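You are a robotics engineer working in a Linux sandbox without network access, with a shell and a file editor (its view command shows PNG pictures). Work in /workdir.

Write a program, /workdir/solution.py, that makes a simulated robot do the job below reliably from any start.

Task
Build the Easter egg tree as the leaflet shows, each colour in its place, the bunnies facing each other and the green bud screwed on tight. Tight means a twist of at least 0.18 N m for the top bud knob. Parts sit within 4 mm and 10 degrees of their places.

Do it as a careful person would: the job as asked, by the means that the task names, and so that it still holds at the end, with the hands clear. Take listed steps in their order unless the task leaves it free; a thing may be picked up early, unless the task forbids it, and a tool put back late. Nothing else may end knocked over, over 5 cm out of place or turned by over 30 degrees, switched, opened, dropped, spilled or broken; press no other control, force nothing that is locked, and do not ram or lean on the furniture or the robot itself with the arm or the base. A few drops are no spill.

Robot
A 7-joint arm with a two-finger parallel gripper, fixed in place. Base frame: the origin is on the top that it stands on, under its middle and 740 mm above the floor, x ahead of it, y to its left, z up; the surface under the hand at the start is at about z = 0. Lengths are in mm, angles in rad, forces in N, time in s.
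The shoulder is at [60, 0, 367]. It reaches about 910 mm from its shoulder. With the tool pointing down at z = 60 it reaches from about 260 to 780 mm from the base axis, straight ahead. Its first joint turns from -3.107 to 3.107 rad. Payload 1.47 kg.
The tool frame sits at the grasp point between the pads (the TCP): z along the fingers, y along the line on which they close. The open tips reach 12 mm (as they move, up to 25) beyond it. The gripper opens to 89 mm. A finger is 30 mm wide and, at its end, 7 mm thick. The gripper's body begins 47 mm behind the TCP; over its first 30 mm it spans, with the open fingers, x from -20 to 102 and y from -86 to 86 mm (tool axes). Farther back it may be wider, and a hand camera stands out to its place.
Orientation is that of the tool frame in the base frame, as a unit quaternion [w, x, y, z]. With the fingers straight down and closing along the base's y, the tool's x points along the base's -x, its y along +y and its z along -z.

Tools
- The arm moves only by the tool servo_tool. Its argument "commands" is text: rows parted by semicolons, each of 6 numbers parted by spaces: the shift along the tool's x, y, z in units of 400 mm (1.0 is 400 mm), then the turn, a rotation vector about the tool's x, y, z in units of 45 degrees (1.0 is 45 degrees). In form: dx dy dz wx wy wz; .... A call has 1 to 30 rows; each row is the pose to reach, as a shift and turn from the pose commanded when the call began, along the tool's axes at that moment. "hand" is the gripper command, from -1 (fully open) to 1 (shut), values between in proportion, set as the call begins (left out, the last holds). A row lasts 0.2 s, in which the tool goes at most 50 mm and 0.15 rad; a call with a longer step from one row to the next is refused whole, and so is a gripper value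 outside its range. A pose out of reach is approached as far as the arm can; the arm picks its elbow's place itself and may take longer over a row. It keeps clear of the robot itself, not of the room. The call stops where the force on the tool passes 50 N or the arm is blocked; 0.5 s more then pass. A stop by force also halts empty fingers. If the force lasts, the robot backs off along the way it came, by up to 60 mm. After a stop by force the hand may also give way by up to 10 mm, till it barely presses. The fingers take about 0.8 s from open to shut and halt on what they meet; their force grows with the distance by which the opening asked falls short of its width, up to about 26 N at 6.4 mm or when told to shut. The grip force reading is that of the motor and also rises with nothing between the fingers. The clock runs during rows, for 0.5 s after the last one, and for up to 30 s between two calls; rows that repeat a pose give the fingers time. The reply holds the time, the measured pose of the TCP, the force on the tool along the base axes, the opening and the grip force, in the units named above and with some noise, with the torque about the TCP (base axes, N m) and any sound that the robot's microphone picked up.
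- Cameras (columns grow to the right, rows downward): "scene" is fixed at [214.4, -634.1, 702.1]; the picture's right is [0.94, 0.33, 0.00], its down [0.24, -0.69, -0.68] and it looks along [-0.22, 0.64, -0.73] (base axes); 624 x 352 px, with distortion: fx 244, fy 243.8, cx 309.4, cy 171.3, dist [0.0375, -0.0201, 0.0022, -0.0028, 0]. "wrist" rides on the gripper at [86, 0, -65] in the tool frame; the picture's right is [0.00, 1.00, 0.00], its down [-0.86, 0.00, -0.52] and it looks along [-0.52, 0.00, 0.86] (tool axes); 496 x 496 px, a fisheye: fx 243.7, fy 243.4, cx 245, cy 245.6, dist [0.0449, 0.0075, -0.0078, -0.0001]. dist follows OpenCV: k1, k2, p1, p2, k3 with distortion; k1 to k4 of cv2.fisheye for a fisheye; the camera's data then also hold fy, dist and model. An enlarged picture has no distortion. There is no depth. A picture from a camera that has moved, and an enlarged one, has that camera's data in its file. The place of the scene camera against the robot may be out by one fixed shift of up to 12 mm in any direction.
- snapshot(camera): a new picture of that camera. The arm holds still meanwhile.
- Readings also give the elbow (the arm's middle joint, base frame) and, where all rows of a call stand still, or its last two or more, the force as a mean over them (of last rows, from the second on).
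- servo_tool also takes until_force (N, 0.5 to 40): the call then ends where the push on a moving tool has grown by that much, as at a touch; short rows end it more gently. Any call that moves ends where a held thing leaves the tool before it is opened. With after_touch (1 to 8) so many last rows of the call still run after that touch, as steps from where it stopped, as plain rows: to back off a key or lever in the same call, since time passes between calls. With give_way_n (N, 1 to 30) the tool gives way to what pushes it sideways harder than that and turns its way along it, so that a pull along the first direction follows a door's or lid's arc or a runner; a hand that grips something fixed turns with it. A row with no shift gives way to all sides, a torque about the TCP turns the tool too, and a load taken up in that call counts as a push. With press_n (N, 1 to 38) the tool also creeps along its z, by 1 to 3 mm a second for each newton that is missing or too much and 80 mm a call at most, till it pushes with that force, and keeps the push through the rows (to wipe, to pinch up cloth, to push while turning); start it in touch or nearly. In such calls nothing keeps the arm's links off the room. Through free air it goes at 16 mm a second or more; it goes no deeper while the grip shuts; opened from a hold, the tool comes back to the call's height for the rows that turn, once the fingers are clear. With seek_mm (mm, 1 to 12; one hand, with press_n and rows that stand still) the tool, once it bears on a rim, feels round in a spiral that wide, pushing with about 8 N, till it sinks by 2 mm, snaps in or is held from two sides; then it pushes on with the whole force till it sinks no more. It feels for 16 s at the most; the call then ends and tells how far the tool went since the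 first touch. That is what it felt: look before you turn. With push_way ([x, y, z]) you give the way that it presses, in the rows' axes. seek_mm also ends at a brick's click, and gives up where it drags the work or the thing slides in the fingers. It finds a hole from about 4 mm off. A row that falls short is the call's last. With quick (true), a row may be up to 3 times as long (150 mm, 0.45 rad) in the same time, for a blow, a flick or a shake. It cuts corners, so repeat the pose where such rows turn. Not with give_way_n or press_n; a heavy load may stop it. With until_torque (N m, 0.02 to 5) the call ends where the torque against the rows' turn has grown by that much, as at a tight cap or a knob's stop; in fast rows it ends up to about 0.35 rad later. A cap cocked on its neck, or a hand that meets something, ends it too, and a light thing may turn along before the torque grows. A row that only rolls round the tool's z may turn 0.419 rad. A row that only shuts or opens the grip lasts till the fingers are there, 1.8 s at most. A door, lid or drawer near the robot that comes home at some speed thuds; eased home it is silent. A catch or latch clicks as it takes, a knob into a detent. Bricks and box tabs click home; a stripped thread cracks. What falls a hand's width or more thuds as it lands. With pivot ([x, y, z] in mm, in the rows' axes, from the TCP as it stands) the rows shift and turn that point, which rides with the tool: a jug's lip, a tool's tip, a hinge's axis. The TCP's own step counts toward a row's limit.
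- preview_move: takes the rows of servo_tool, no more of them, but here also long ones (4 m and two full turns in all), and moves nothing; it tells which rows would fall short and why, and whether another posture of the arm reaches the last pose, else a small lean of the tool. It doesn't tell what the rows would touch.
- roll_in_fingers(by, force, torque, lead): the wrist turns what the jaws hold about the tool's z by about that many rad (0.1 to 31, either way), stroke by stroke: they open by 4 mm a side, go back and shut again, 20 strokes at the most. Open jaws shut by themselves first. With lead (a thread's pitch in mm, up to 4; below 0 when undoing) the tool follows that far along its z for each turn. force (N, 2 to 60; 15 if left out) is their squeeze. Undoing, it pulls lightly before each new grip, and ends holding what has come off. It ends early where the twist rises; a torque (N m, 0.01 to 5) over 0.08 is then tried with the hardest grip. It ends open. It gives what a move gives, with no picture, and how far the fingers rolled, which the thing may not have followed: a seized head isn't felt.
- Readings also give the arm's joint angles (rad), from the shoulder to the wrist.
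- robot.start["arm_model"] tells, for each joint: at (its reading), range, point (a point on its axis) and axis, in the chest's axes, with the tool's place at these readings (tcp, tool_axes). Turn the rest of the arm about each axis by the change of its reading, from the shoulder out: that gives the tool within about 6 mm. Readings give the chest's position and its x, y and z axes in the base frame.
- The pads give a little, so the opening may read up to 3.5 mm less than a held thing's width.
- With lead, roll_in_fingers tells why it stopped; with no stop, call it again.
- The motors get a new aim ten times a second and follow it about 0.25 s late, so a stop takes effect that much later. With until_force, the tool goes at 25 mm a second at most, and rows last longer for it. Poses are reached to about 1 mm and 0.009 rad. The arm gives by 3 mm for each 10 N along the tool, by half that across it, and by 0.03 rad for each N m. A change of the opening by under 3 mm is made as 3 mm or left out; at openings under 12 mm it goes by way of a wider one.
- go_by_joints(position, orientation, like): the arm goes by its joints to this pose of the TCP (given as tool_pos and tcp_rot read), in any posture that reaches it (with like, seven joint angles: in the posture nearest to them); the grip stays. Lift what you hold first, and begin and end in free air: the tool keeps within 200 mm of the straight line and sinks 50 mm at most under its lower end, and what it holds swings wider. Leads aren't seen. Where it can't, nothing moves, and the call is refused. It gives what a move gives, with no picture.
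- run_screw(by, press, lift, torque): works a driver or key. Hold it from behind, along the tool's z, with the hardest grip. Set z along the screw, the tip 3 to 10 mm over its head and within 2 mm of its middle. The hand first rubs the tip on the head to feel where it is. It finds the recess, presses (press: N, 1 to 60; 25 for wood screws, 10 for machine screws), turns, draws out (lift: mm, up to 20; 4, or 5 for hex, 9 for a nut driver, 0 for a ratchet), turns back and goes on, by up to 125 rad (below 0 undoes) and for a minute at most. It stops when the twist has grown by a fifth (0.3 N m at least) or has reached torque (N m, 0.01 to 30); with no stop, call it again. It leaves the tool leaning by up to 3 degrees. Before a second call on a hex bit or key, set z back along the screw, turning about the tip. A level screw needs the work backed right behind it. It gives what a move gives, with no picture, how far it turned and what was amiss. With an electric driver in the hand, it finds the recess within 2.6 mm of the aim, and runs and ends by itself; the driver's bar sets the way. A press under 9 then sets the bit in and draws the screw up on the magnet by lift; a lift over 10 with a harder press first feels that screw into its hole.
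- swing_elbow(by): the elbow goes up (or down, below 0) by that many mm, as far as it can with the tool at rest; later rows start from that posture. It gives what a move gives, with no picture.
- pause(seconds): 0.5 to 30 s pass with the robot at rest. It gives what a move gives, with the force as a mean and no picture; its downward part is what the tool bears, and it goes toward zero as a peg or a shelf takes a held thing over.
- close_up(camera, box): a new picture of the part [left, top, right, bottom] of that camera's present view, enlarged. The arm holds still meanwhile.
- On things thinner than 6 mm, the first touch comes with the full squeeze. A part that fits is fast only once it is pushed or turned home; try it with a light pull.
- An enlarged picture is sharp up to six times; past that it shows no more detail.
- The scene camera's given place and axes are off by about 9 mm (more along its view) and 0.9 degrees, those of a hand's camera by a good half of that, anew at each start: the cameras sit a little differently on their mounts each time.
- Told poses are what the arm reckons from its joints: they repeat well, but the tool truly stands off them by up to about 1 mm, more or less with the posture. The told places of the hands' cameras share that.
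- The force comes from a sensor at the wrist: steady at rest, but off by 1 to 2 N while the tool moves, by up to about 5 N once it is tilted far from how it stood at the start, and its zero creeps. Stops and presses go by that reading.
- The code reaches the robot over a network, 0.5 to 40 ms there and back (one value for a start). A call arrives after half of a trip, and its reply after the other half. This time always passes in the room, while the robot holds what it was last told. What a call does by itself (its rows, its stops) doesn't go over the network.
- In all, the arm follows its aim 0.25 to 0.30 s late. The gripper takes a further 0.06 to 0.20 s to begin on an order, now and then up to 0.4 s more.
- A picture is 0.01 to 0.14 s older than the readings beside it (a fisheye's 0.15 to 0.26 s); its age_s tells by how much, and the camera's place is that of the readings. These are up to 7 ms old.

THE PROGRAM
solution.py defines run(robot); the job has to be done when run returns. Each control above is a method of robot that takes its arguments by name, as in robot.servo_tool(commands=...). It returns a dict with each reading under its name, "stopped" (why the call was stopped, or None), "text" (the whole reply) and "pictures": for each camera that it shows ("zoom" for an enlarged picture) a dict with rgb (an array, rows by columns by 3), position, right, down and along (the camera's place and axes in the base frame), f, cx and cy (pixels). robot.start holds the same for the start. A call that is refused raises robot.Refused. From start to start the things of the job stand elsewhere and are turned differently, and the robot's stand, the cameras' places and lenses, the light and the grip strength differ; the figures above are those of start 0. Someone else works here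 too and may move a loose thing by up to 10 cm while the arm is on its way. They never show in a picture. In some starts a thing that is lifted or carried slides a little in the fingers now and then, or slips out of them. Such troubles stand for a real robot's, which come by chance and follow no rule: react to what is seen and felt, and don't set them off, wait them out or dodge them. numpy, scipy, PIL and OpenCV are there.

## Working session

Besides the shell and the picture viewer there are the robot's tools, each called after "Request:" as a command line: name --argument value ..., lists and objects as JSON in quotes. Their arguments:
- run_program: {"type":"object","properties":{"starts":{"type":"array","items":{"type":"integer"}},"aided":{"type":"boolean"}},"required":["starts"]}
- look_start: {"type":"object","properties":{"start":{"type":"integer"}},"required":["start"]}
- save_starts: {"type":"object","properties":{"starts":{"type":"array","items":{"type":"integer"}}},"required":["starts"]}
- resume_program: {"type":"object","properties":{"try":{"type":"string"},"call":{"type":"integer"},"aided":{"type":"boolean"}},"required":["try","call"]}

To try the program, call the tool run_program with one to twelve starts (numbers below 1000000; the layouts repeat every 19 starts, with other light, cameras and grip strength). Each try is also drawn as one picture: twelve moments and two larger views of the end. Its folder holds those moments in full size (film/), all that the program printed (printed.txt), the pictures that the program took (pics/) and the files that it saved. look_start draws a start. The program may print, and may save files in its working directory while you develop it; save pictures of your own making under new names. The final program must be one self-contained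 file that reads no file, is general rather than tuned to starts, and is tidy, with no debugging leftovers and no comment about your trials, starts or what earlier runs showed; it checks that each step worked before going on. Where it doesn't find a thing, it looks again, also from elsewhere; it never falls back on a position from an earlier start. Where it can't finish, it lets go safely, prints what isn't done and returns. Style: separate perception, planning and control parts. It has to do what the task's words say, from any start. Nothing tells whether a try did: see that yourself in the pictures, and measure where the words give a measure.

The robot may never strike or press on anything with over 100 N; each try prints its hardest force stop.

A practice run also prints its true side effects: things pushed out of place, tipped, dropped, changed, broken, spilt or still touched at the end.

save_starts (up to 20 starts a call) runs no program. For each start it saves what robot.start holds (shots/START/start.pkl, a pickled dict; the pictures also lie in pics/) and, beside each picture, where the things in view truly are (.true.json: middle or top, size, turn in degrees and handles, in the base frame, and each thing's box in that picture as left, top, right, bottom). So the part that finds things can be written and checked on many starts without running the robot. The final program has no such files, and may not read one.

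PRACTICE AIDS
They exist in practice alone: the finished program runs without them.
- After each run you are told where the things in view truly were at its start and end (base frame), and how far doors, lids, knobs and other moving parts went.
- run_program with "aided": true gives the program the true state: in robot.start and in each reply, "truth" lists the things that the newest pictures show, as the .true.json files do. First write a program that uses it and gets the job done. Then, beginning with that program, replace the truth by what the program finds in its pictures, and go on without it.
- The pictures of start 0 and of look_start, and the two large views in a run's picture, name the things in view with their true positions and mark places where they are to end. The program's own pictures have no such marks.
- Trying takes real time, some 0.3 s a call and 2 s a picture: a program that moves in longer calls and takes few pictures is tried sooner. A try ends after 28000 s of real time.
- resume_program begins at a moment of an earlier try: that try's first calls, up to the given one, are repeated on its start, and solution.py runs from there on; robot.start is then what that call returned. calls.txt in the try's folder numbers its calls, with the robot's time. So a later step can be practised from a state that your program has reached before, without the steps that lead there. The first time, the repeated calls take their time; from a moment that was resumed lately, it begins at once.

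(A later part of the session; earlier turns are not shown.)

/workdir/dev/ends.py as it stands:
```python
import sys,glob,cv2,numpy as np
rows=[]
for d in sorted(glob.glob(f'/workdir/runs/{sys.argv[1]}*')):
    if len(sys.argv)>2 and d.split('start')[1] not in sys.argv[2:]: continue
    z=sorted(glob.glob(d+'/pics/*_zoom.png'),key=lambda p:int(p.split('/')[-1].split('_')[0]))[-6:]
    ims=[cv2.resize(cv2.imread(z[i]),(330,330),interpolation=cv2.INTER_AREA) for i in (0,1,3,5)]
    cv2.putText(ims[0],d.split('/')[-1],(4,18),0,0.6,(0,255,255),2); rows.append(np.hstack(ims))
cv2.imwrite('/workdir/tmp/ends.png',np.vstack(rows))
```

Request:
run_program --starts '[202,185,186,187,188,189]'

```text
start 202: the program ran to its end; ended at 1870 s after 1269 calls; force stops 0; side effects: none; picture: runs/082_start202/film.png
truly, at the start (base frame, mm): tree stand middle [249.0, 41.0, 97.0], turned 87.0 degrees; short trunk sleeve middle [397.0, 385.0, 11.0], turned -147.0 degrees; long branch middle [79.0, 302.0, 12.0], turned -54.0 degrees; painted egg middle [392.0, 67.0, 21.0], turned 47.0 degrees; painted egg middle [125.0, -263.0, 21.0], turned -115.0 degrees; painted egg middle [354.0, -201.0, 21.0], turned 123.0 degrees; painted egg middle [65.0, -374.0, 21.0], turned 129.0 degrees; long trunk sleeve middle [408.0, 180.0, 25.0], turned -39.0 degrees; medium branch middle [197.0, 486.0, 12.0], turned -88.0 degrees; painted egg middle [275.0, -397.0, 21.0], turned -32.0 degrees; painted egg middle [186.0, -351.0, 21.0], turned 25.0 degrees; long trunk sleeve middle [303.0, 374.0, 25.0], turned -85.0 degrees; short branch middle [291.0, 300.0, 12.0], turned 19.0 degrees; painted egg middle [388.0, -444.0, 21.0], turned 68.0 degrees; painted egg middle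 [382.0, -379.0, 21.0], turned 156.0 degrees; wooden bunny middle [275.0, -175.0, 38.0], turned -110.0 degrees
truly, at the end (base frame, mm): tree stand middle [327.0, -3.0, 97.0], turned 74.0 degrees; short trunk sleeve middle [307.0, 2.0, 34.0], turned -29.0 degrees; long branch middle [307.0, 2.0, 56.0], turned -106.0 degrees; painted egg middle [324.0, 59.0, 78.0], turned 77.0 degrees; painted egg middle [291.0, -56.0, 78.0], turned -99.0 degrees; painted egg middle [337.0, 106.0, 78.0], turned -119.0 degrees; painted egg middle [277.0, -102.0, 78.0], turned 113.0 degrees; long trunk sleeve middle [307.0, 2.0, 144.0], turned -108.0 degrees; medium branch middle [308.0, 2.0, 118.0], turned 163.0 degrees; painted egg middle [375.0, -18.0, 140.0], turned -2.0 degrees; painted egg middle [241.0, 22.0, 139.0], turned 82.0 degrees; long trunk sleeve middle [306.0, 2.0, 82.0], turned 66.0 degrees; short branch middle [307.0, 2.0, 180.0], turned 73.0 degrees; painted egg middle [291.0, -51.0, 201.0], turned 17.0 degrees; painted egg middle [324.0, 55.0, 201.0], turned -87.0 degrees; wooden bunny middle [335.0, -100.0, 53.0], turned 75.0 degrees
Setback: the long branch has slipped out of the hand.
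Setback: a move was stopped: stopped in row 13: the force on the tool changed by as much as was asked; the commanded pose now lies on the row's line, as far along as the tool got.
The tree is built and the bud is tight.

start 185: the program ran to its end; ended at 2076 s after 1443 calls; force stops 0; side effects: none; picture: runs/082_start185/film.png
truly, at the start (base frame, mm): tree stand middle [222.0, 204.0, 97.0], turned -112.0 degrees; short trunk sleeve middle [359.0, 507.0, 11.0], turned 64.0 degrees; long branch middle [320.0, 412.0, 12.0], turned -2.0 degrees; painted egg middle [362.0, 271.0, 21.0], turned -167.0 degrees; painted egg middle [237.0, -72.0, 21.0], turned 141.0 degrees; painted egg middle [389.0, -145.0, 21.0], turned 92.0 degrees; long trunk sleeve middle [363.0, 662.0, 25.0], turned 177.0 degrees; medium branch middle [19.0, 400.0, 12.0], turned -64.0 degrees; painted egg middle [240.0, -134.0, 21.0], turned 102.0 degrees; painted egg middle [549.0, 201.0, 21.0], turned 152.0 degrees; long trunk sleeve middle [421.0, 588.0, 25.0], turned 117.0 degrees; short branch middle [251.0, 651.0, 12.0], turned 52.0 degrees; painted egg middle [190.0, 0.0, 21.0], turned 10.0 degrees; painted egg middle [531.0, 92.0, 21.0], turned -163.0 degrees; wooden bunny middle [349.0, 13.0, 38.0], turned -89.0 degrees; potted wooden tulip middle [383.0, 118.0, 31.0], turned 147.0 degrees
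truly, at the end (base frame, mm): tree stand middle [267.0, 205.0, 97.0], turned -62.0 degrees; short trunk sleeve middle [284.0, 215.0, 34.0], turned -101.0 degrees; long branch middle [284.0, 215.0, 56.0], turned 118.0 degrees; painted egg middle [256.0, 268.0, 78.0], turned -109.0 degrees; painted egg middle [313.0, 163.0, 78.0], turned 126.0 degrees; painted egg middle [335.0, 120.0, 78.0], turned 96.0 degrees; painted egg middle [233.0, 310.0, 78.0], turned -136.0 degrees; long trunk sleeve middle [285.0, 215.0, 82.0], turned 171.0 degrees; medium branch middle [284.0, 215.0, 118.0], turned -152.0 degrees; painted egg middle [346.0, 247.0, 140.0], turned 174.0 degrees; painted egg middle [223.0, 182.0, 140.0], turned 1.0 degrees; long trunk sleeve middle [284.0, 215.0, 144.0], turned 80.0 degrees; short branch middle [285.0, 215.0, 180.0], turned 118.0 degrees; painted egg middle [311.0, 166.0, 201.0], turned -51.0 degrees; painted egg middle [259.0, 264.0, 201.0], turned -46.0 degrees; wooden bunny middle [194.0, 269.0, 53.0], turned -61.0 degrees
Setback: the white bunny has slipped out of the hand.
Setback: the white bunny found no way in.
The tree is built and the bud is tight.

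start 186: the program ran to its end; ended at 1472 s after 991 calls; force stops 0; side effects: none; picture: runs/082_start186/film.png
truly, at the start (base frame, mm): tree stand middle [468.0, 38.0, 97.0], turned 12.0 degrees; short trunk sleeve middle [306.0, 432.0, 11.0], turned -5.0 degrees; long branch middle [220.0, 207.0, 12.0], turned 113.0 degrees; painted egg middle [484.0, -215.0, 21.0], turned -49.0 degrees; painted egg middle [250.0, -133.0, 21.0], turned 10.0 degrees; painted egg middle [267.0, 23.0, 21.0], turned 161.0 degrees; painted egg middle [115.0, -261.0, 21.0], turned -12.0 degrees; long trunk sleeve middle [269.0, 607.0, 25.0], turned -6.0 degrees; medium branch middle [162.0, 421.0, 12.0], turned 21.0 degrees; painted egg middle [224.0, -433.0, 21.0], turned 1.0 degrees; painted egg middle [429.0, -354.0, 21.0], turned -101.0 degrees; long trunk sleeve middle [356.0, 390.0, 25.0], turned 1.0 degrees; short branch middle [390.0, 520.0, 12.0], turned 165.0 degrees; painted egg middle [173.0, -155.0, 21.0], turned 49.0 degrees; painted egg middle [168.0, -236.0, 21.0], turned 6.0 degrees; wooden bunny middle [388.0, -103.0, 38.0], turned -75.0 degrees
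truly, at the end (base frame, mm): tree stand middle [468.0, 38.0, 97.0], turned 12.0 degrees; long branch middle [464.0, 58.0, 56.0], turned -168.0 degrees; painted egg middle [405.0, 45.0, 78.0], turned 6.0 degrees; painted egg middle [523.0, 70.0, 78.0], turned 66.0 degrees; painted egg middle [570.0, 80.0, 78.0], turned -131.0 degrees; painted egg middle [358.0, 35.0, 78.0], turned 149.0 degrees; medium branch middle [464.0, 58.0, 118.0], turned -79.0 degrees; painted egg middle [450.0, 127.0, 140.0], turned 148.0 degrees; painted egg middle [478.0, -11.0, 140.0], turned -120.0 degrees; long trunk sleeve middle [464.0, 58.0, 144.0], turned -35.0 degrees; short branch middle [464.0, 58.0, 180.0], turned -170.0 degrees; painted egg middle [519.0, 68.0, 201.0], turned 119.0 degrees; painted egg middle [409.0, 48.0, 201.0], turned -43.0 degrees; wooden bunny middle [386.0, -14.0, 53.0], turned 12.0 degrees; potted wooden tulip middle [433.0, -4.0, 46.0], turned -118.0 degrees; wooden bunny middle [564.0, 23.0, 53.0], turned -168.0 degrees
The tree is built and the bud is tight.

start 187: the program ran to its end; ended at 1573 s after 999 calls; force stops 0; side effects: none; picture: runs/082_start187/film.png
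truly, at the start (base frame, mm): tree stand middle [250.0, -102.0, 97.0], turned -108.0 degrees; short trunk sleeve middle [207.0, 408.0, 11.0], turned 122.0 degrees; long branch middle [406.0, -62.0, 12.0], turned 77.0 degrees; painted egg middle [621.0, -260.0, 21.0], turned 63.0 degrees; painted egg middle [167.0, -412.0, 21.0], turned 79.0 degrees; painted egg middle [116.0, -150.0, 21.0], turned -82.0 degrees; painted egg middle [99.0, -492.0, 21.0], turned 8.0 degrees; long trunk sleeve middle [401.0, 144.0, 25.0], turned 173.0 degrees; medium branch middle [69.0, 279.0, 12.0], turned -89.0 degrees; painted egg middle [297.0, -570.0, 21.0], turned -113.0 degrees; painted egg middle [471.0, -228.0, 21.0], turned 172.0 degrees; long trunk sleeve middle [157.0, 181.0, 25.0], turned 107.0 degrees; short branch middle [238.0, 110.0, 12.0], turned -165.0 degrees; painted egg middle [354.0, -414.0, 21.0], turned 165.0 degrees; painted egg middle [174.0, -307.0, 21.0], turned 65.0 degrees; wooden bunny middle [308.0, -348.0, 38.0], turned -106.0 degrees
truly, at the end (base frame, mm): tree stand middle [250.0, -102.0, 97.0], turned -108.0 degrees; long branch middle [269.0, -108.0, 56.0], turned -108.0 degrees; painted egg middle [251.0, -165.0, 78.0], turned 105.0 degrees; painted egg middle [288.0, -51.0, 78.0], turned -133.0 degrees; painted egg middle [302.0, -6.0, 78.0], turned 65.0 degrees; painted egg middle [236.0, -211.0, 78.0], turned -27.0 degrees; long trunk sleeve middle [268.0, -108.0, 82.0], turned -38.0 degrees; medium branch middle [269.0, -108.0, 118.0], turned 162.0 degrees; painted egg middle [335.0, -130.0, 140.0], turned -57.0 degrees; painted egg middle [203.0, -87.0, 140.0], turned 169.0 degrees; long trunk sleeve middle [269.0, -108.0, 144.0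], turned 179.0 degrees; short branch middle [269.0, -108.0, 180.0], turned 71.0 degrees; painted egg middle [252.0, -161.0, 201.0], turned 117.0 degrees; painted egg middle [286.0, -56.0, 201.0], turned -164.0 degrees; wooden bunny middle [246.0, -6.0, 53.0], turned -108.0 degrees; potted wooden tulip middle [204.0, -132.0, 46.0], turned 14.0 degrees
The tree is built and the bud is tight.

start 188: the program ran to its end; ended at 1516 s after 1009 calls; force stops 0; side effects: none; picture: runs/082_start188/film.png
truly, at the start (base frame, mm): tree stand middle [229.0, 123.0, 97.0], turned -90.0 degrees; short trunk sleeve middle [270.0, 530.0, 11.0], turned 71.0 degrees; long branch middle [319.0, 331.0, 12.0], turned 4.0 degrees; painted egg middle [444.0, -176.0, 21.0], turned 103.0 degrees; painted egg middle [503.0, -15.0, 21.0], turned 87.0 degrees; painted egg middle [223.0, -94.0, 21.0], turned -104.0 degrees; painted egg middle [338.0, -231.0, 21.0], turned 50.0 degrees; long trunk sleeve middle [326.0, 507.0, 25.0], turned 30.0 degrees; medium branch middle [227.0, 602.0, 12.0], turned -163.0 degrees; painted egg middle [447.0, -15.0, 21.0], turned 170.0 degrees; painted egg middle [306.0, -161.0, 21.0], turned 12.0 degrees; long trunk sleeve middle [427.0, 412.0, 25.0], turned -24.0 degrees; short branch middle [300.0, 413.0, 12.0], turned -13.0 degrees; painted egg middle [416.0, -297.0, 21.0], turned -140.0 degrees; painted egg middle [157.0, -374.0, 21.0], turned 25.0 degrees; wooden bunny middle [352.0, -1.0, 38.0], turned -65.0 degrees
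truly, at the end (base frame, mm): tree stand middle [320.0, 125.0, 97.0], turned -78.0 degrees; short trunk sleeve middle [340.0, 130.0, 34.0], turned -156.0 degrees; long branch middle [339.0, 129.0, 56.0], turned 102.0 degrees; painted egg middle [326.0, 187.0, 78.0], turned -142.0 degrees; painted egg middle [352.0, 70.0, 78.0], turned -4.0 degrees; painted egg middle [362.0, 24.0, 78.0], turned -152.0 degrees; painted egg middle [317.0, 235.0, 78.0], turned -178.0 degrees; long trunk sleeve middle [339.0, 129.0, 82.0], turned -17.0 degrees; medium branch middle [339.0, 129.0, 118.0], turned -168.0 degrees; painted egg middle [271.0, 115.0, 140.0], turned -178.0 degrees; painted egg middle [407.0, 143.0, 140.0], turned 69.0 degrees; long trunk sleeve middle [339.0, 129.0, 144.0], turned -72.0 degrees; short branch middle [340.0, 129.0, 180.0], turned 102.0 degrees; painted egg middle [328.0, 184.0, 201.0], turned 7.0 degrees; painted egg middle [351.0, 75.0, 201.0], turned 22.0 degrees; wooden bunny middle [267.0, 205.0, 53.0], turned -78.0 degrees
The tree is built and the bud is tight.

start 189: the program ran to its end; ended at 1581 s after 1057 calls; force stops 0; side effects: none; picture: runs/082_start189/film.png
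truly, at the start (base frame, mm): tree stand middle [258.0, 5.0, 97.0], turned -79.0 degrees; short trunk sleeve middle [20.0, 286.0, 11.0], turned 64.0 degrees; long branch middle [273.0, 196.0, 12.0], turned -8.0 degrees; painted egg middle [269.0, -313.0, 21.0], turned 142.0 degrees; painted egg middle [563.0, -226.0, 21.0], turned 97.0 degrees; painted egg middle [203.0, -276.0, 21.0], turned -170.0 degrees; painted egg middle [185.0, -439.0, 21.0], turned -29.0 degrees; long trunk sleeve middle [376.0, 455.0, 25.0], turned -60.0 degrees; medium branch middle [280.0, 290.0, 12.0], turned 3.0 degrees; painted egg middle [404.0, -272.0, 21.0], turned -113.0 degrees; painted egg middle [472.0, -116.0, 21.0], turned 118.0 degrees; long trunk sleeve middle [417.0, 259.0, 25.0], turned 20.0 degrees; short branch middle [303.0, 465.0, 12.0], turned -87.0 degrees; painted egg middle [140.0, -274.0, 21.0], turned -165.0 degrees; painted egg middle [401.0, -92.0, 21.0], turned 151.0 degrees; wooden bunny middle [277.0, -227.0, 38.0], turned -108.0 degrees
truly, at the end (base frame, mm): tree stand middle [258.0, 5.0, 97.0], turned -91.0 degrees; short trunk sleeve middle [277.0, 4.0, 34.0], turned -11.0 degrees; long branch middle [278.0, 4.0, 56.0], turned 89.0 degrees; painted egg middle [277.0, -55.0, 78.0], turned 125.0 degrees; painted egg middle [278.0, 64.0, 78.0], turned -128.0 degrees; painted egg middle [276.0, -104.0, 78.0], turned 143.0 degrees; painted egg middle [279.0, 112.0, 78.0], turned 105.0 degrees; long trunk sleeve middle [278.0, 5.0, 82.0], turned -106.0 degrees; medium branch middle [277.0, 5.0, 118.0], turned -1.0 degrees; painted egg middle [347.0, 3.0, 140.0], turned -101.0 degrees; painted egg middle [208.0, 6.0, 140.0], turned 147.0 degrees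; long trunk sleeve middle [277.0, 4.0, 144.0], turned -38.0 degrees; short branch middle [278.0, 4.0, 180.0], turned -92.0 degrees; painted egg middle [276.0, -51.0, 201.0], turned 179.0 degrees; painted egg middle [280.0, 60.0, 201.0], turned -106.0 degrees; wooden bunny middle [225.0, 97.0, 53.0], turned -91.0 degrees
The tree is built and the bud is tight.
```

```bash
cd /workdir; python3 dev/ends.py 082
```

```text
(no output)
```

View /workdir/tmp/ends.png

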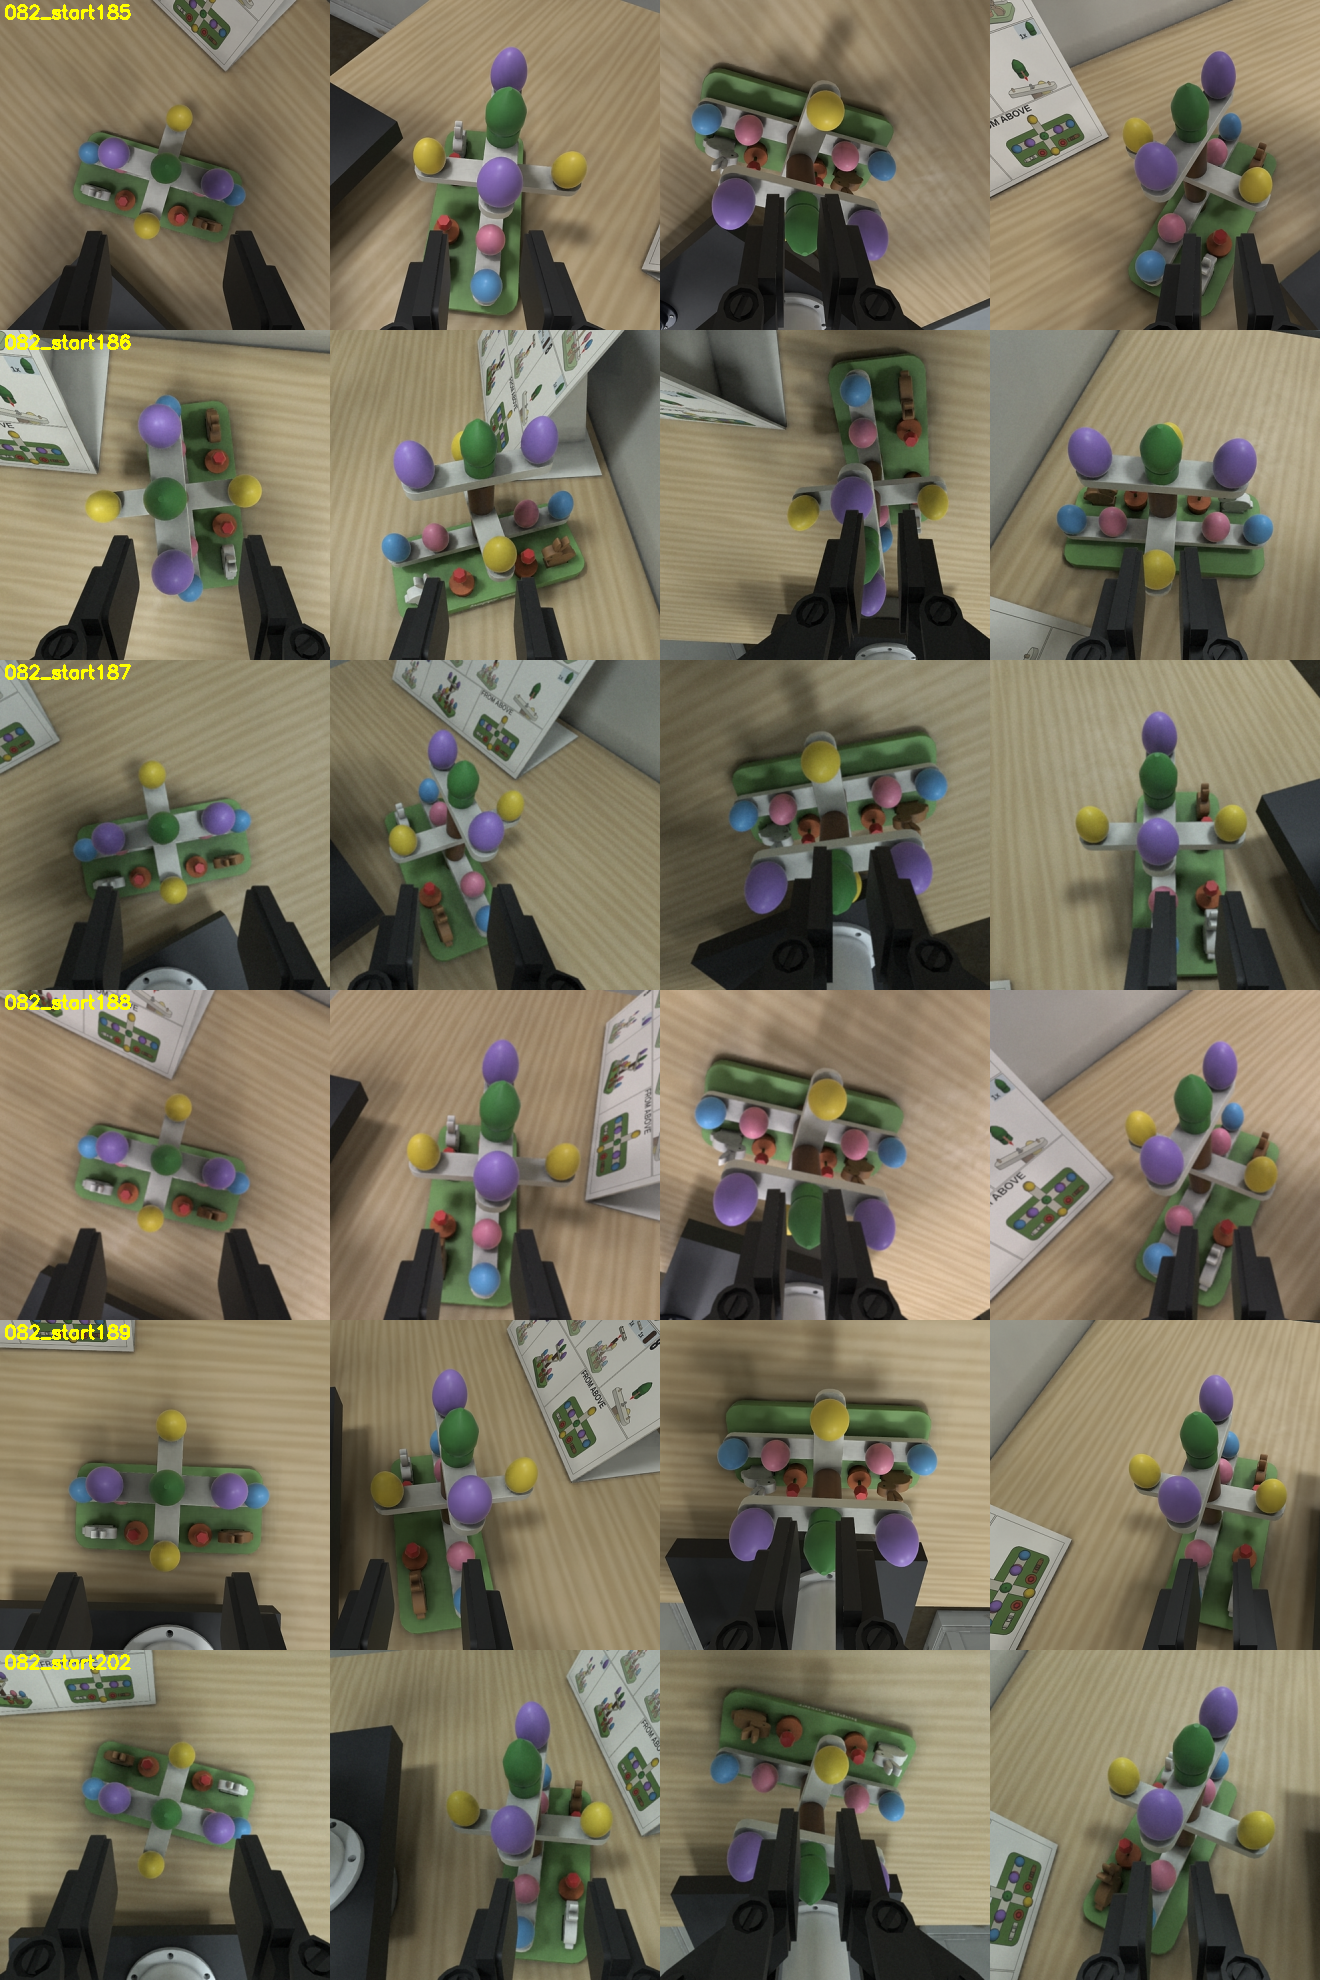

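Request:
run_program --starts '[209,210,211,193,200,221]'

```text
start 209: the program ran to its end; ended at 1536 s after 1045 calls; force stops 0; side effects: none; picture: runs/083_start209/film.png
truly, at the start (base frame, mm): tree stand middle [327.0, 129.0, 97.0], turned -94.0 degrees; short trunk sleeve middle [343.0, 615.0, 11.0], turned 166.0 degrees; long branch middle [332.0, 307.0, 12.0], turned 5.0 degrees; painted egg middle [445.0, -327.0, 21.0], turned 27.0 degrees; painted egg middle [506.0, -86.0, 21.0], turned -3.0 degrees; painted egg middle [329.0, -144.0, 21.0], turned -179.0 degrees; painted egg middle [279.0, -253.0, 21.0], turned 52.0 degrees; long trunk sleeve middle [286.0, 494.0, 25.0], turned -123.0 degrees; medium branch middle [355.0, 400.0, 12.0], turned -178.0 degrees; painted egg middle [197.0, -247.0, 21.0], turned -25.0 degrees; painted egg middle [413.0, -214.0, 21.0], turned 49.0 degrees; long trunk sleeve middle [378.0, 484.0, 25.0], turned 126.0 degrees; short branch middle [110.0, 460.0, 12.0], turned 112.0 degrees; painted egg middle [432.0, -38.0, 21.0], turned 165.0 degrees; painted egg middle [62.0, -292.0, 21.0], turned 115.0 degrees; wooden bunny middle [221.0, -134.0, 38.0], turned -65.0 degrees
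truly, at the end (base frame, mm): tree stand middle [327.0, 129.0, 97.0], turned -94.0 degrees; short trunk sleeve middle [347.0, 128.0, 34.0], turned -63.0 degrees; long branch middle [347.0, 128.0, 56.0], turned 85.0 degrees; painted egg middle [352.0, 188.0, 78.0], turned 158.0 degrees; painted egg middle [342.0, 68.0, 78.0], turned -36.0 degrees; painted egg middle [338.0, 20.0, 78.0], turned 146.0 degrees; painted egg middle [356.0, 236.0, 78.0], turned -163.0 degrees; long trunk sleeve middle [348.0, 128.0, 144.0], turned 175.0 degrees; medium branch middle [347.0, 128.0, 118.0], turned 175.0 degrees; painted egg middle [417.0, 122.0, 139.0], turned 32.0 degrees; painted egg middle [277.0, 134.0, 140.0], turned -151.0 degrees; long trunk sleeve middle [346.0, 128.0, 82.0], turned 93.0 degrees; short branch middle [347.0, 128.0, 180.0], turned 85.0 degrees; painted egg middle [343.0, 72.0, 201.0], turned 115.0 degrees; painted egg middle [351.0, 183.0, 201.0], turned -70.0 degrees; wooden bunny middle [299.0, 221.0, 53.0], turned -94.0 degrees
Setback: the pink egg has moved.
The tree is built and the bud is tight.

start 210: the program ran to its end; ended at 1615 s after 1065 calls; force stops 0; side effects: none; picture: runs/083_start210/film.png
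truly, at the start (base frame, mm): tree stand middle [277.0, -117.0, 97.0], turned -141.0 degrees; short trunk sleeve middle [602.0, 40.0, 11.0], turned -49.0 degrees; long branch middle [431.0, 29.0, 12.0], turned -55.0 degrees; painted egg middle [-106.0, -401.0, 21.0], turned -71.0 degrees; painted egg middle [156.0, -345.0, 21.0], turned 44.0 degrees; painted egg middle [52.0, -387.0, 21.0], turned 47.0 degrees; painted egg middle [431.0, -454.0, 21.0], turned 109.0 degrees; long trunk sleeve middle [267.0, 194.0, 25.0], turned -43.0 degrees; medium branch middle [529.0, 256.0, 12.0], turned -80.0 degrees; painted egg middle [129.0, -571.0, 21.0], turned 62.0 degrees; painted egg middle [119.0, -224.0, 21.0], turned 82.0 degrees; long trunk sleeve middle [421.0, -126.0, 25.0], turned 14.0 degrees; short branch middle [494.0, 80.0, 12.0], turned -51.0 degrees; painted egg middle [-108.0, -175.0, 21.0], turned 127.0 degrees; painted egg middle [207.0, -516.0, 21.0], turned 30.0 degrees; wooden bunny middle [235.0, -370.0, 38.0], turned -158.0 degrees
truly, at the end (base frame, mm): tree stand middle [279.0, -119.0, 97.0], turned -117.0 degrees; short trunk sleeve middle [297.0, -129.0, 34.0], turned 53.0 degrees; long branch middle [297.0, -128.0, 56.0], turned -118.0 degrees; painted egg middle [269.0, -181.0, 78.0], turned -67.0 degrees; painted egg middle [325.0, -75.0, 78.0], turned -178.0 degrees; painted egg middle [347.0, -32.0, 78.0], turned -161.0 degrees; painted egg middle [247.0, -224.0, 78.0], turned 171.0 degrees; long trunk sleeve middle [296.0, -128.0, 144.0], turned -72.0 degrees; medium branch middle [296.0, -128.0, 118.0], turned 152.0 degrees; painted egg middle [235.0, -95.0, 139.0], turned 139.0 degrees; painted egg middle [358.0, -160.0, 139.0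], turned 142.0 degrees; long trunk sleeve middle [297.0, -129.0, 82.0], turned -163.0 degrees; short branch middle [296.0, -128.0, 180.0], turned -118.0 degrees; painted egg middle [270.0, -177.0, 201.0], turned 129.0 degrees; painted egg middle [323.0, -79.0, 201.0], turned 169.0 degrees; wooden bunny middle [290.0, -23.0, 53.0], turned -117.0 degrees
The tree is built and the bud is tight.

start 211: the program ran to its end; ended at 1526 s after 1023 calls; force stops 0; side effects: none; picture: runs/083_start211/film.png
truly, at the start (base frame, mm): tree stand middle [295.0, 84.0, 97.0], turned -6.0 degrees; short trunk sleeve middle [784.0, 246.0, 11.0], turned 110.0 degrees; long branch middle [537.0, 170.0, 12.0], turned -53.0 degrees; painted egg middle [143.0, -193.0, 21.0], turned -3.0 degrees; painted egg middle [202.0, -436.0, 21.0], turned -21.0 degrees; painted egg middle [380.0, -291.0, 21.0], turned -135.0 degrees; painted egg middle [68.0, -327.0, 21.0], turned -80.0 degrees; long trunk sleeve middle [726.0, 170.0, 25.0], turned 8.0 degrees; medium branch middle [494.0, 474.0, 12.0], turned -145.0 degrees; painted egg middle [72.0, -159.0, 21.0], turned -158.0 degrees; painted egg middle [183.0, -152.0, 21.0], turned 140.0 degrees; long trunk sleeve middle [357.0, 268.0, 25.0], turned 6.0 degrees; short branch middle [545.0, 315.0, 12.0], turned -57.0 degrees; painted egg middle [177.0, -366.0, 21.0], turned 111.0 degrees; painted egg middle [537.0, -204.0, 21.0], turned -96.0 degrees; wooden bunny middle [336.0, -141.0, 38.0], turned -121.0 degrees
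truly, at the end (base frame, mm): tree stand middle [386.0, 87.0, 97.0], turned -18.0 degrees; short trunk sleeve middle [392.0, 106.0, 34.0], turned 64.0 degrees; long branch middle [392.0, 106.0, 56.0], turned -18.0 degrees; painted egg middle [449.0, 88.0, 78.0], turned 87.0 degrees; painted egg middle [335.0, 124.0, 78.0], turned 51.0 degrees; painted egg middle [288.0, 139.0, 78.0], turned 57.0 degrees; painted egg middle [495.0, 73.0, 78.0], turned -4.0 degrees; long trunk sleeve middle [393.0, 106.0, 82.0], turned -142.0 degrees; medium branch middle [392.0, 106.0, 118.0], turned -108.0 degrees; painted egg middle [413.0, 172.0, 140.0], turned 4.0 degrees; painted egg middle [370.0, 39.0, 140.0], turned 79.0 degrees; long trunk sleeve middle [392.0, 106.0, 144.0], turned -42.0 degrees; short branch middle [392.0, 106.0, 180.0], turned 162.0 degrees; painted egg middle [339.0, 123.0, 201.0], turned 63.0 degrees; painted egg middle [445.0, 89.0, 201.0], turned 22.0 degrees; wooden bunny middle [290.0, 82.0, 53.0], turned -17.0 degrees
The tree is built and the bud is tight.

start 193: the program ran to its end; ended at 1630 s after 1096 calls; force stops 0; side effects: none; picture: runs/083_start193/film.png
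truly, at the start (base frame, mm): tree stand middle [249.0, 32.0, 97.0], turned -78.0 degrees; short trunk sleeve middle [321.0, 229.0, 11.0], turned 100.0 degrees; long branch middle [432.0, 109.0, 12.0], turned 83.0 degrees; painted egg middle [401.0, -152.0, 21.0], turned -104.0 degrees; painted egg middle [332.0, -451.0, 21.0], turned 93.0 degrees; painted egg middle [299.0, -166.0, 21.0], turned 178.0 degrees; painted egg middle [288.0, -376.0, 21.0], turned -58.0 degrees; long trunk sleeve middle [289.0, 353.0, 25.0], turned -103.0 degrees; medium branch middle [110.0, 385.0, 12.0], turned -17.0 degrees; painted egg middle [221.0, -376.0, 21.0], turned -24.0 degrees; painted egg middle [156.0, -260.0, 21.0], turned -32.0 degrees; long trunk sleeve middle [121.0, 290.0, 25.0], turned -20.0 degrees; short branch middle [291.0, 291.0, 12.0], turned 3.0 degrees; painted egg middle [239.0, -465.0, 21.0], turned 150.0 degrees; painted egg middle [457.0, -140.0, 21.0], turned -77.0 degrees; wooden bunny middle [399.0, -79.0, 38.0], turned -107.0 degrees
truly, at the end (base frame, mm): tree stand middle [296.0, 31.0, 97.0], turned -90.0 degrees; short trunk sleeve middle [315.0, 32.0, 34.0], turned 26.0 degrees; long branch middle [316.0, 32.0, 56.0], turned -90.0 degrees; painted egg middle [316.0, -28.0, 78.0], turned -178.0 degrees; painted egg middle [315.0, 91.0, 78.0], turned -117.0 degrees; painted egg middle [316.0, -76.0, 78.0], turned 133.0 degrees; painted egg middle [315.0, 139.0, 78.0], turned 92.0 degrees; long trunk sleeve middle [315.0, 32.0, 82.0], turned -149.0 degrees; medium branch middle [316.0, 31.0, 118.0], turned 180.0 degrees; painted egg middle [245.0, 32.0, 140.0], turned 65.0 degrees; painted egg middle [385.0, 31.0, 140.0], turned 41.0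 degrees; long trunk sleeve middle [315.0, 31.0, 144.0], turned -58.0 degrees; short branch middle [316.0, 31.0, 180.0], turned 89.0 degrees; painted egg middle [317.0, 87.0, 201.0], turned -47.0 degrees; painted egg middle [315.0, -24.0, 201.0], turned -138.0 degrees; wooden bunny middle [261.0, 121.0, 53.0], turned -90.0 degrees
Setback: the short sleeve has moved.
The tree is built and the bud is tight.

start 200: the program ran to its end; ended at 1708 s after 1200 calls; force stops 0; side effects: none; picture: runs/083_start200/film.png
truly, at the start (base frame, mm): tree stand middle [241.0, -106.0, 97.0], turned -89.0 degrees; short trunk sleeve middle [126.0, 325.0, 11.0], turned -20.0 degrees; long branch middle [314.0, 80.0, 12.0], turned 171.0 degrees; painted egg middle [561.0, -301.0, 21.0], turned -107.0 degrees; painted egg middle [602.0, -204.0, 21.0], turned -43.0 degrees; painted egg middle [420.0, -527.0, 21.0], turned 59.0 degrees; painted egg middle [191.0, -575.0, 21.0], turned 17.0 degrees; long trunk sleeve middle [81.0, 393.0, 25.0], turned 131.0 degrees; medium branch middle [347.0, 203.0, 12.0], turned 35.0 degrees; painted egg middle [192.0, -491.0, 21.0], turned -93.0 degrees; painted egg middle [383.0, -113.0, 21.0], turned 148.0 degrees; long trunk sleeve middle [386.0, 398.0, 25.0], turned 162.0 degrees; short branch middle [258.0, 335.0, 12.0], turned -13.0 degrees; painted egg middle [326.0, -356.0, 21.0], turned -156.0 degrees; painted egg middle [82.0, -373.0, 21.0], turned 140.0 degrees; wooden bunny middle [368.0, -279.0, 38.0], turned -72.0 degrees
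truly, at the end (base frame, mm): tree stand middle [244.0, -195.0, 97.0], turned -101.0 degrees; short trunk sleeve middle [263.0, -199.0, 34.0], turned -6.0 degrees; long branch middle [263.0, -199.0, 56.0], turned 78.0 degrees; painted egg middle [275.0, -141.0, 78.0], turned -118.0 degrees; painted egg middle [251.0, -258.0, 78.0], turned -26.0 degrees; painted egg middle [241.0, -305.0, 78.0], turned 46.0 degrees; painted egg middle [285.0, -93.0, 78.0], turned 153.0 degrees; long trunk sleeve middle [263.0, -199.0, 144.0], turned -29.0 degrees; medium branch middle [263.0, -199.0, 118.0], turned -12.0 degrees; painted egg middle [195.0, -185.0, 140.0], turned -165.0 degrees; painted egg middle [331.0, -215.0, 139.0], turned 152.0 degrees; long trunk sleeve middle [263.0, -198.0, 82.0], turned -104.0 degrees; short branch middle [263.0, -199.0, 180.0], turned -103.0 degrees; painted egg middle [276.0, -145.0, 201.0], turned 131.0 degrees; painted egg middle [250.0, -254.0, 201.0], turned 142.0 degrees; wooden bunny middle [230.0, -90.0, 54.0], turned -101.0 degrees
Setback: there is no free route.
Setback: the long sleeve has moved.
Setback: the bud has slipped out of the hand.
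The tree is built and the bud is tight.

start 221: the program ran to its end; ended at 1594 s after 1161 calls; force stops 0; side effects: none; picture: runs/083_start221/film.png
truly, at the start (base frame, mm): tree stand middle [249.0, 41.0, 97.0], turned 87.0 degrees; short trunk sleeve middle [397.0, 385.0, 11.0], turned -147.0 degrees; long branch middle [79.0, 302.0, 12.0], turned -54.0 degrees; painted egg middle [392.0, 67.0, 21.0], turned 47.0 degrees; painted egg middle [125.0, -263.0, 21.0], turned -115.0 degrees; painted egg middle [353.0, -201.0, 21.0], turned 123.0 degrees; painted egg middle [65.0, -374.0, 21.0], turned 129.0 degrees; long trunk sleeve middle [409.0, 179.0, 25.0], turned -39.0 degrees; medium branch middle [198.0, 486.0, 12.0], turned -88.0 degrees; painted egg middle [274.0, -397.0, 21.0], turned -32.0 degrees; painted egg middle [186.0, -351.0, 21.0], turned 25.0 degrees; long trunk sleeve middle [304.0, 374.0, 25.0], turned -85.0 degrees; short branch middle [291.0, 300.0, 12.0], turned 19.0 degrees; painted egg middle [387.0, -444.0, 21.0], turned 68.0 degrees; painted egg middle [382.0, -379.0, 21.0], turned 156.0 degrees; wooden bunny middle [275.0, -175.0, 38.0], turned -110.0 degrees
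truly, at the end (base frame, mm): tree stand middle [292.0, 42.0, 97.0], turned 99.0 degrees; long branch middle [272.0, 38.0, 56.0], turned 99.0 degrees; painted egg middle [263.0, 97.0, 78.0], turned 101.0 degrees; painted egg middle [282.0, -21.0, 78.0], turned -121.0 degrees; painted egg middle [257.0, 146.0, 78.0], turned -96.0 degrees; painted egg middle [289.0, -68.0, 78.0], turned 167.0 degrees; long trunk sleeve middle [272.0, 39.0, 144.0], turned -99.0 degrees; medium branch middle [272.0, 39.0, 118.0], turned -172.0 degrees; painted egg middle [342.0, 48.0, 140.0], turned 22.0 degrees; painted egg middle [204.0, 29.0, 139.0], turned 78.0 degrees; long trunk sleeve middle [273.0, 38.0, 82.0], turned -121.0 degrees; short branch middle [272.0, 39.0, 180.0], turned 98.0 degrees; painted egg middle [280.0, -16.0, 201.0], turned 45.0 degrees; painted egg middle [265.0, 94.0, 201.0], turned -62.0 degrees; wooden bunny middle [339.0, -42.0, 53.0], turned 99.0 degrees; potted wooden tulip middle [319.0, 89.0, 46.0], turned -175.0 degrees
Setback: a move fell short.
The tree is built and the bud is tight.
```

```bash
cd /workdir; python3 - <<'E'
import glob,cv2,numpy as np
rows=[]
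for d in ('083_start200','077_start181'):
    z=sorted(glob.glob(f'/workdir/runs/{d}/pics/*_zoom.png'),key=lambda p:int(p.split('/')[-1].split('_')[0]))[-6:]
    rows.append(np.hstack([cv2.resize(cv2.imread(z[i]),(640,640),interpolation=cv2.INTER_CUBIC) for i in (0,1)]))
cv2.imwrite('tmp/b.png',np.vstack(rows))
E
python3 dev/ends.py 083; grep -n "def doubts" -B32 -A40 src/c_perception.py
```

```text
735-            options += [attempt([1.5, 0.3, 3, 1, 6, 0.6], (4, 2, 1.2, 0.7), 0.13, shift(0, 0, -drop) @ turn("y", angle))
736-                        for drop in (0, 5, 10) for angle in (-25, -12, 0, 12, 25)]
737-            options += [attempt([3, 2, 3, 5, 5, 5], (6, 4, 2, 1.2, 0.7), 0.18, turn(axis, angle))
738-                        for axis in "xz" for angle in (-8, 8)]
739-        support, frame = max(options, key=lambda option: option[0])
740-        held.pose = frame if support > 0.4 else first
741-        return support
742-
743-    def sits(self, step, views):
744-        """Whether the views show a built part at its place; None if they show too little of that place.
745-
746-        It counts as out of place only if another pose fits clearly better.
747-        """
748-        seat, others = self.seat(step), [self.base, *self.things(self.built[step])]
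749-        part = Thing(step.kind, seat)
750-        shares = [share for view in views if (share := presence(view, part, others)) is not None]
751-        if not shares or np.median(shares) < 0.35:
752-            return False if shares else None
753-        options = []
754-        for play, reaches, handicap in ((0.2, (2, 0.8), 0), (1, (6, 3, 1.5, 0.8), 0.2)):
755-            guess = Guess(Thing(step.kind, seat), play * np.array([1.5, 1.5, 3, 2.5, 2.5, 2.5 if step.kind.period else 0.01]))
756-            fit([guess], views, others, reaches)
757-            options.append((guess.support() - handicap, guess.thing))
758-        support, part = max(options, key=lambda option: option[0])
759-        if support < 0.3:
760-            return None
761-        miss = part.centre - apply(seat, part.kind.centre)
762-        if step.support:
763-            play = norm(step.seat[:2, 3] - POST) * np.radians(ROCKING)
764-            miss[2] = max(0, abs((inv(self.stand.pose @ step.seat) @ part.pose)[2, 3]) - play)
765-        return bool(norm(miss) < PLACE_TOLERANCE and np.degrees(norm(to_vector(inv(seat) @ part.pose)[3:])) < ANGLE_TOLERANCE)
766-
767:    def doubts(self, views):
768-        """The built steps that the views do not show as done. What is on the post is proved by the part on top."""
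769-        for step in self.built:
770-            if step.kind in BRANCHES:
771-                self.track_branch(step, views)
772-        topmost = [step for step in self.built if step.on_post][-1:]
773-        return [step for step in self.built if (not step.on_post or step in topmost) and self.sits(step, views) is False]
774-
775-    def fell_home(self, step, views):
776-        """Whether a part that was lost on its way seems to have dropped into its place; if so, it counts as built."""
777-        self.built[step] = Thing(step.kind, self.seat(step))
778-        if not self.sits(step, views):
779-            del self.built[step]
780-        return step in self.built
781-
782-    def intruded(self, view, place):
783-        """Whether the view shows colours near a place that no known thing accounts for."""
784-        evidence = Evidence(view, [], self.table)
785-        for thing in self.occluders():
786-            evidence.cover(thing, 9)
787-        bare = view.share(("wood", "timber", "dark"))
788-        strange, _ = evidence.read(1 - bare, evidence.pixels(ground_grid((*place[:2], 10), 45, 2)))
789-        return cv2.erode((strange > 0.7).astype(np.uint8), np.ones((6, 6), np.uint8), borderValue=0).any()
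```

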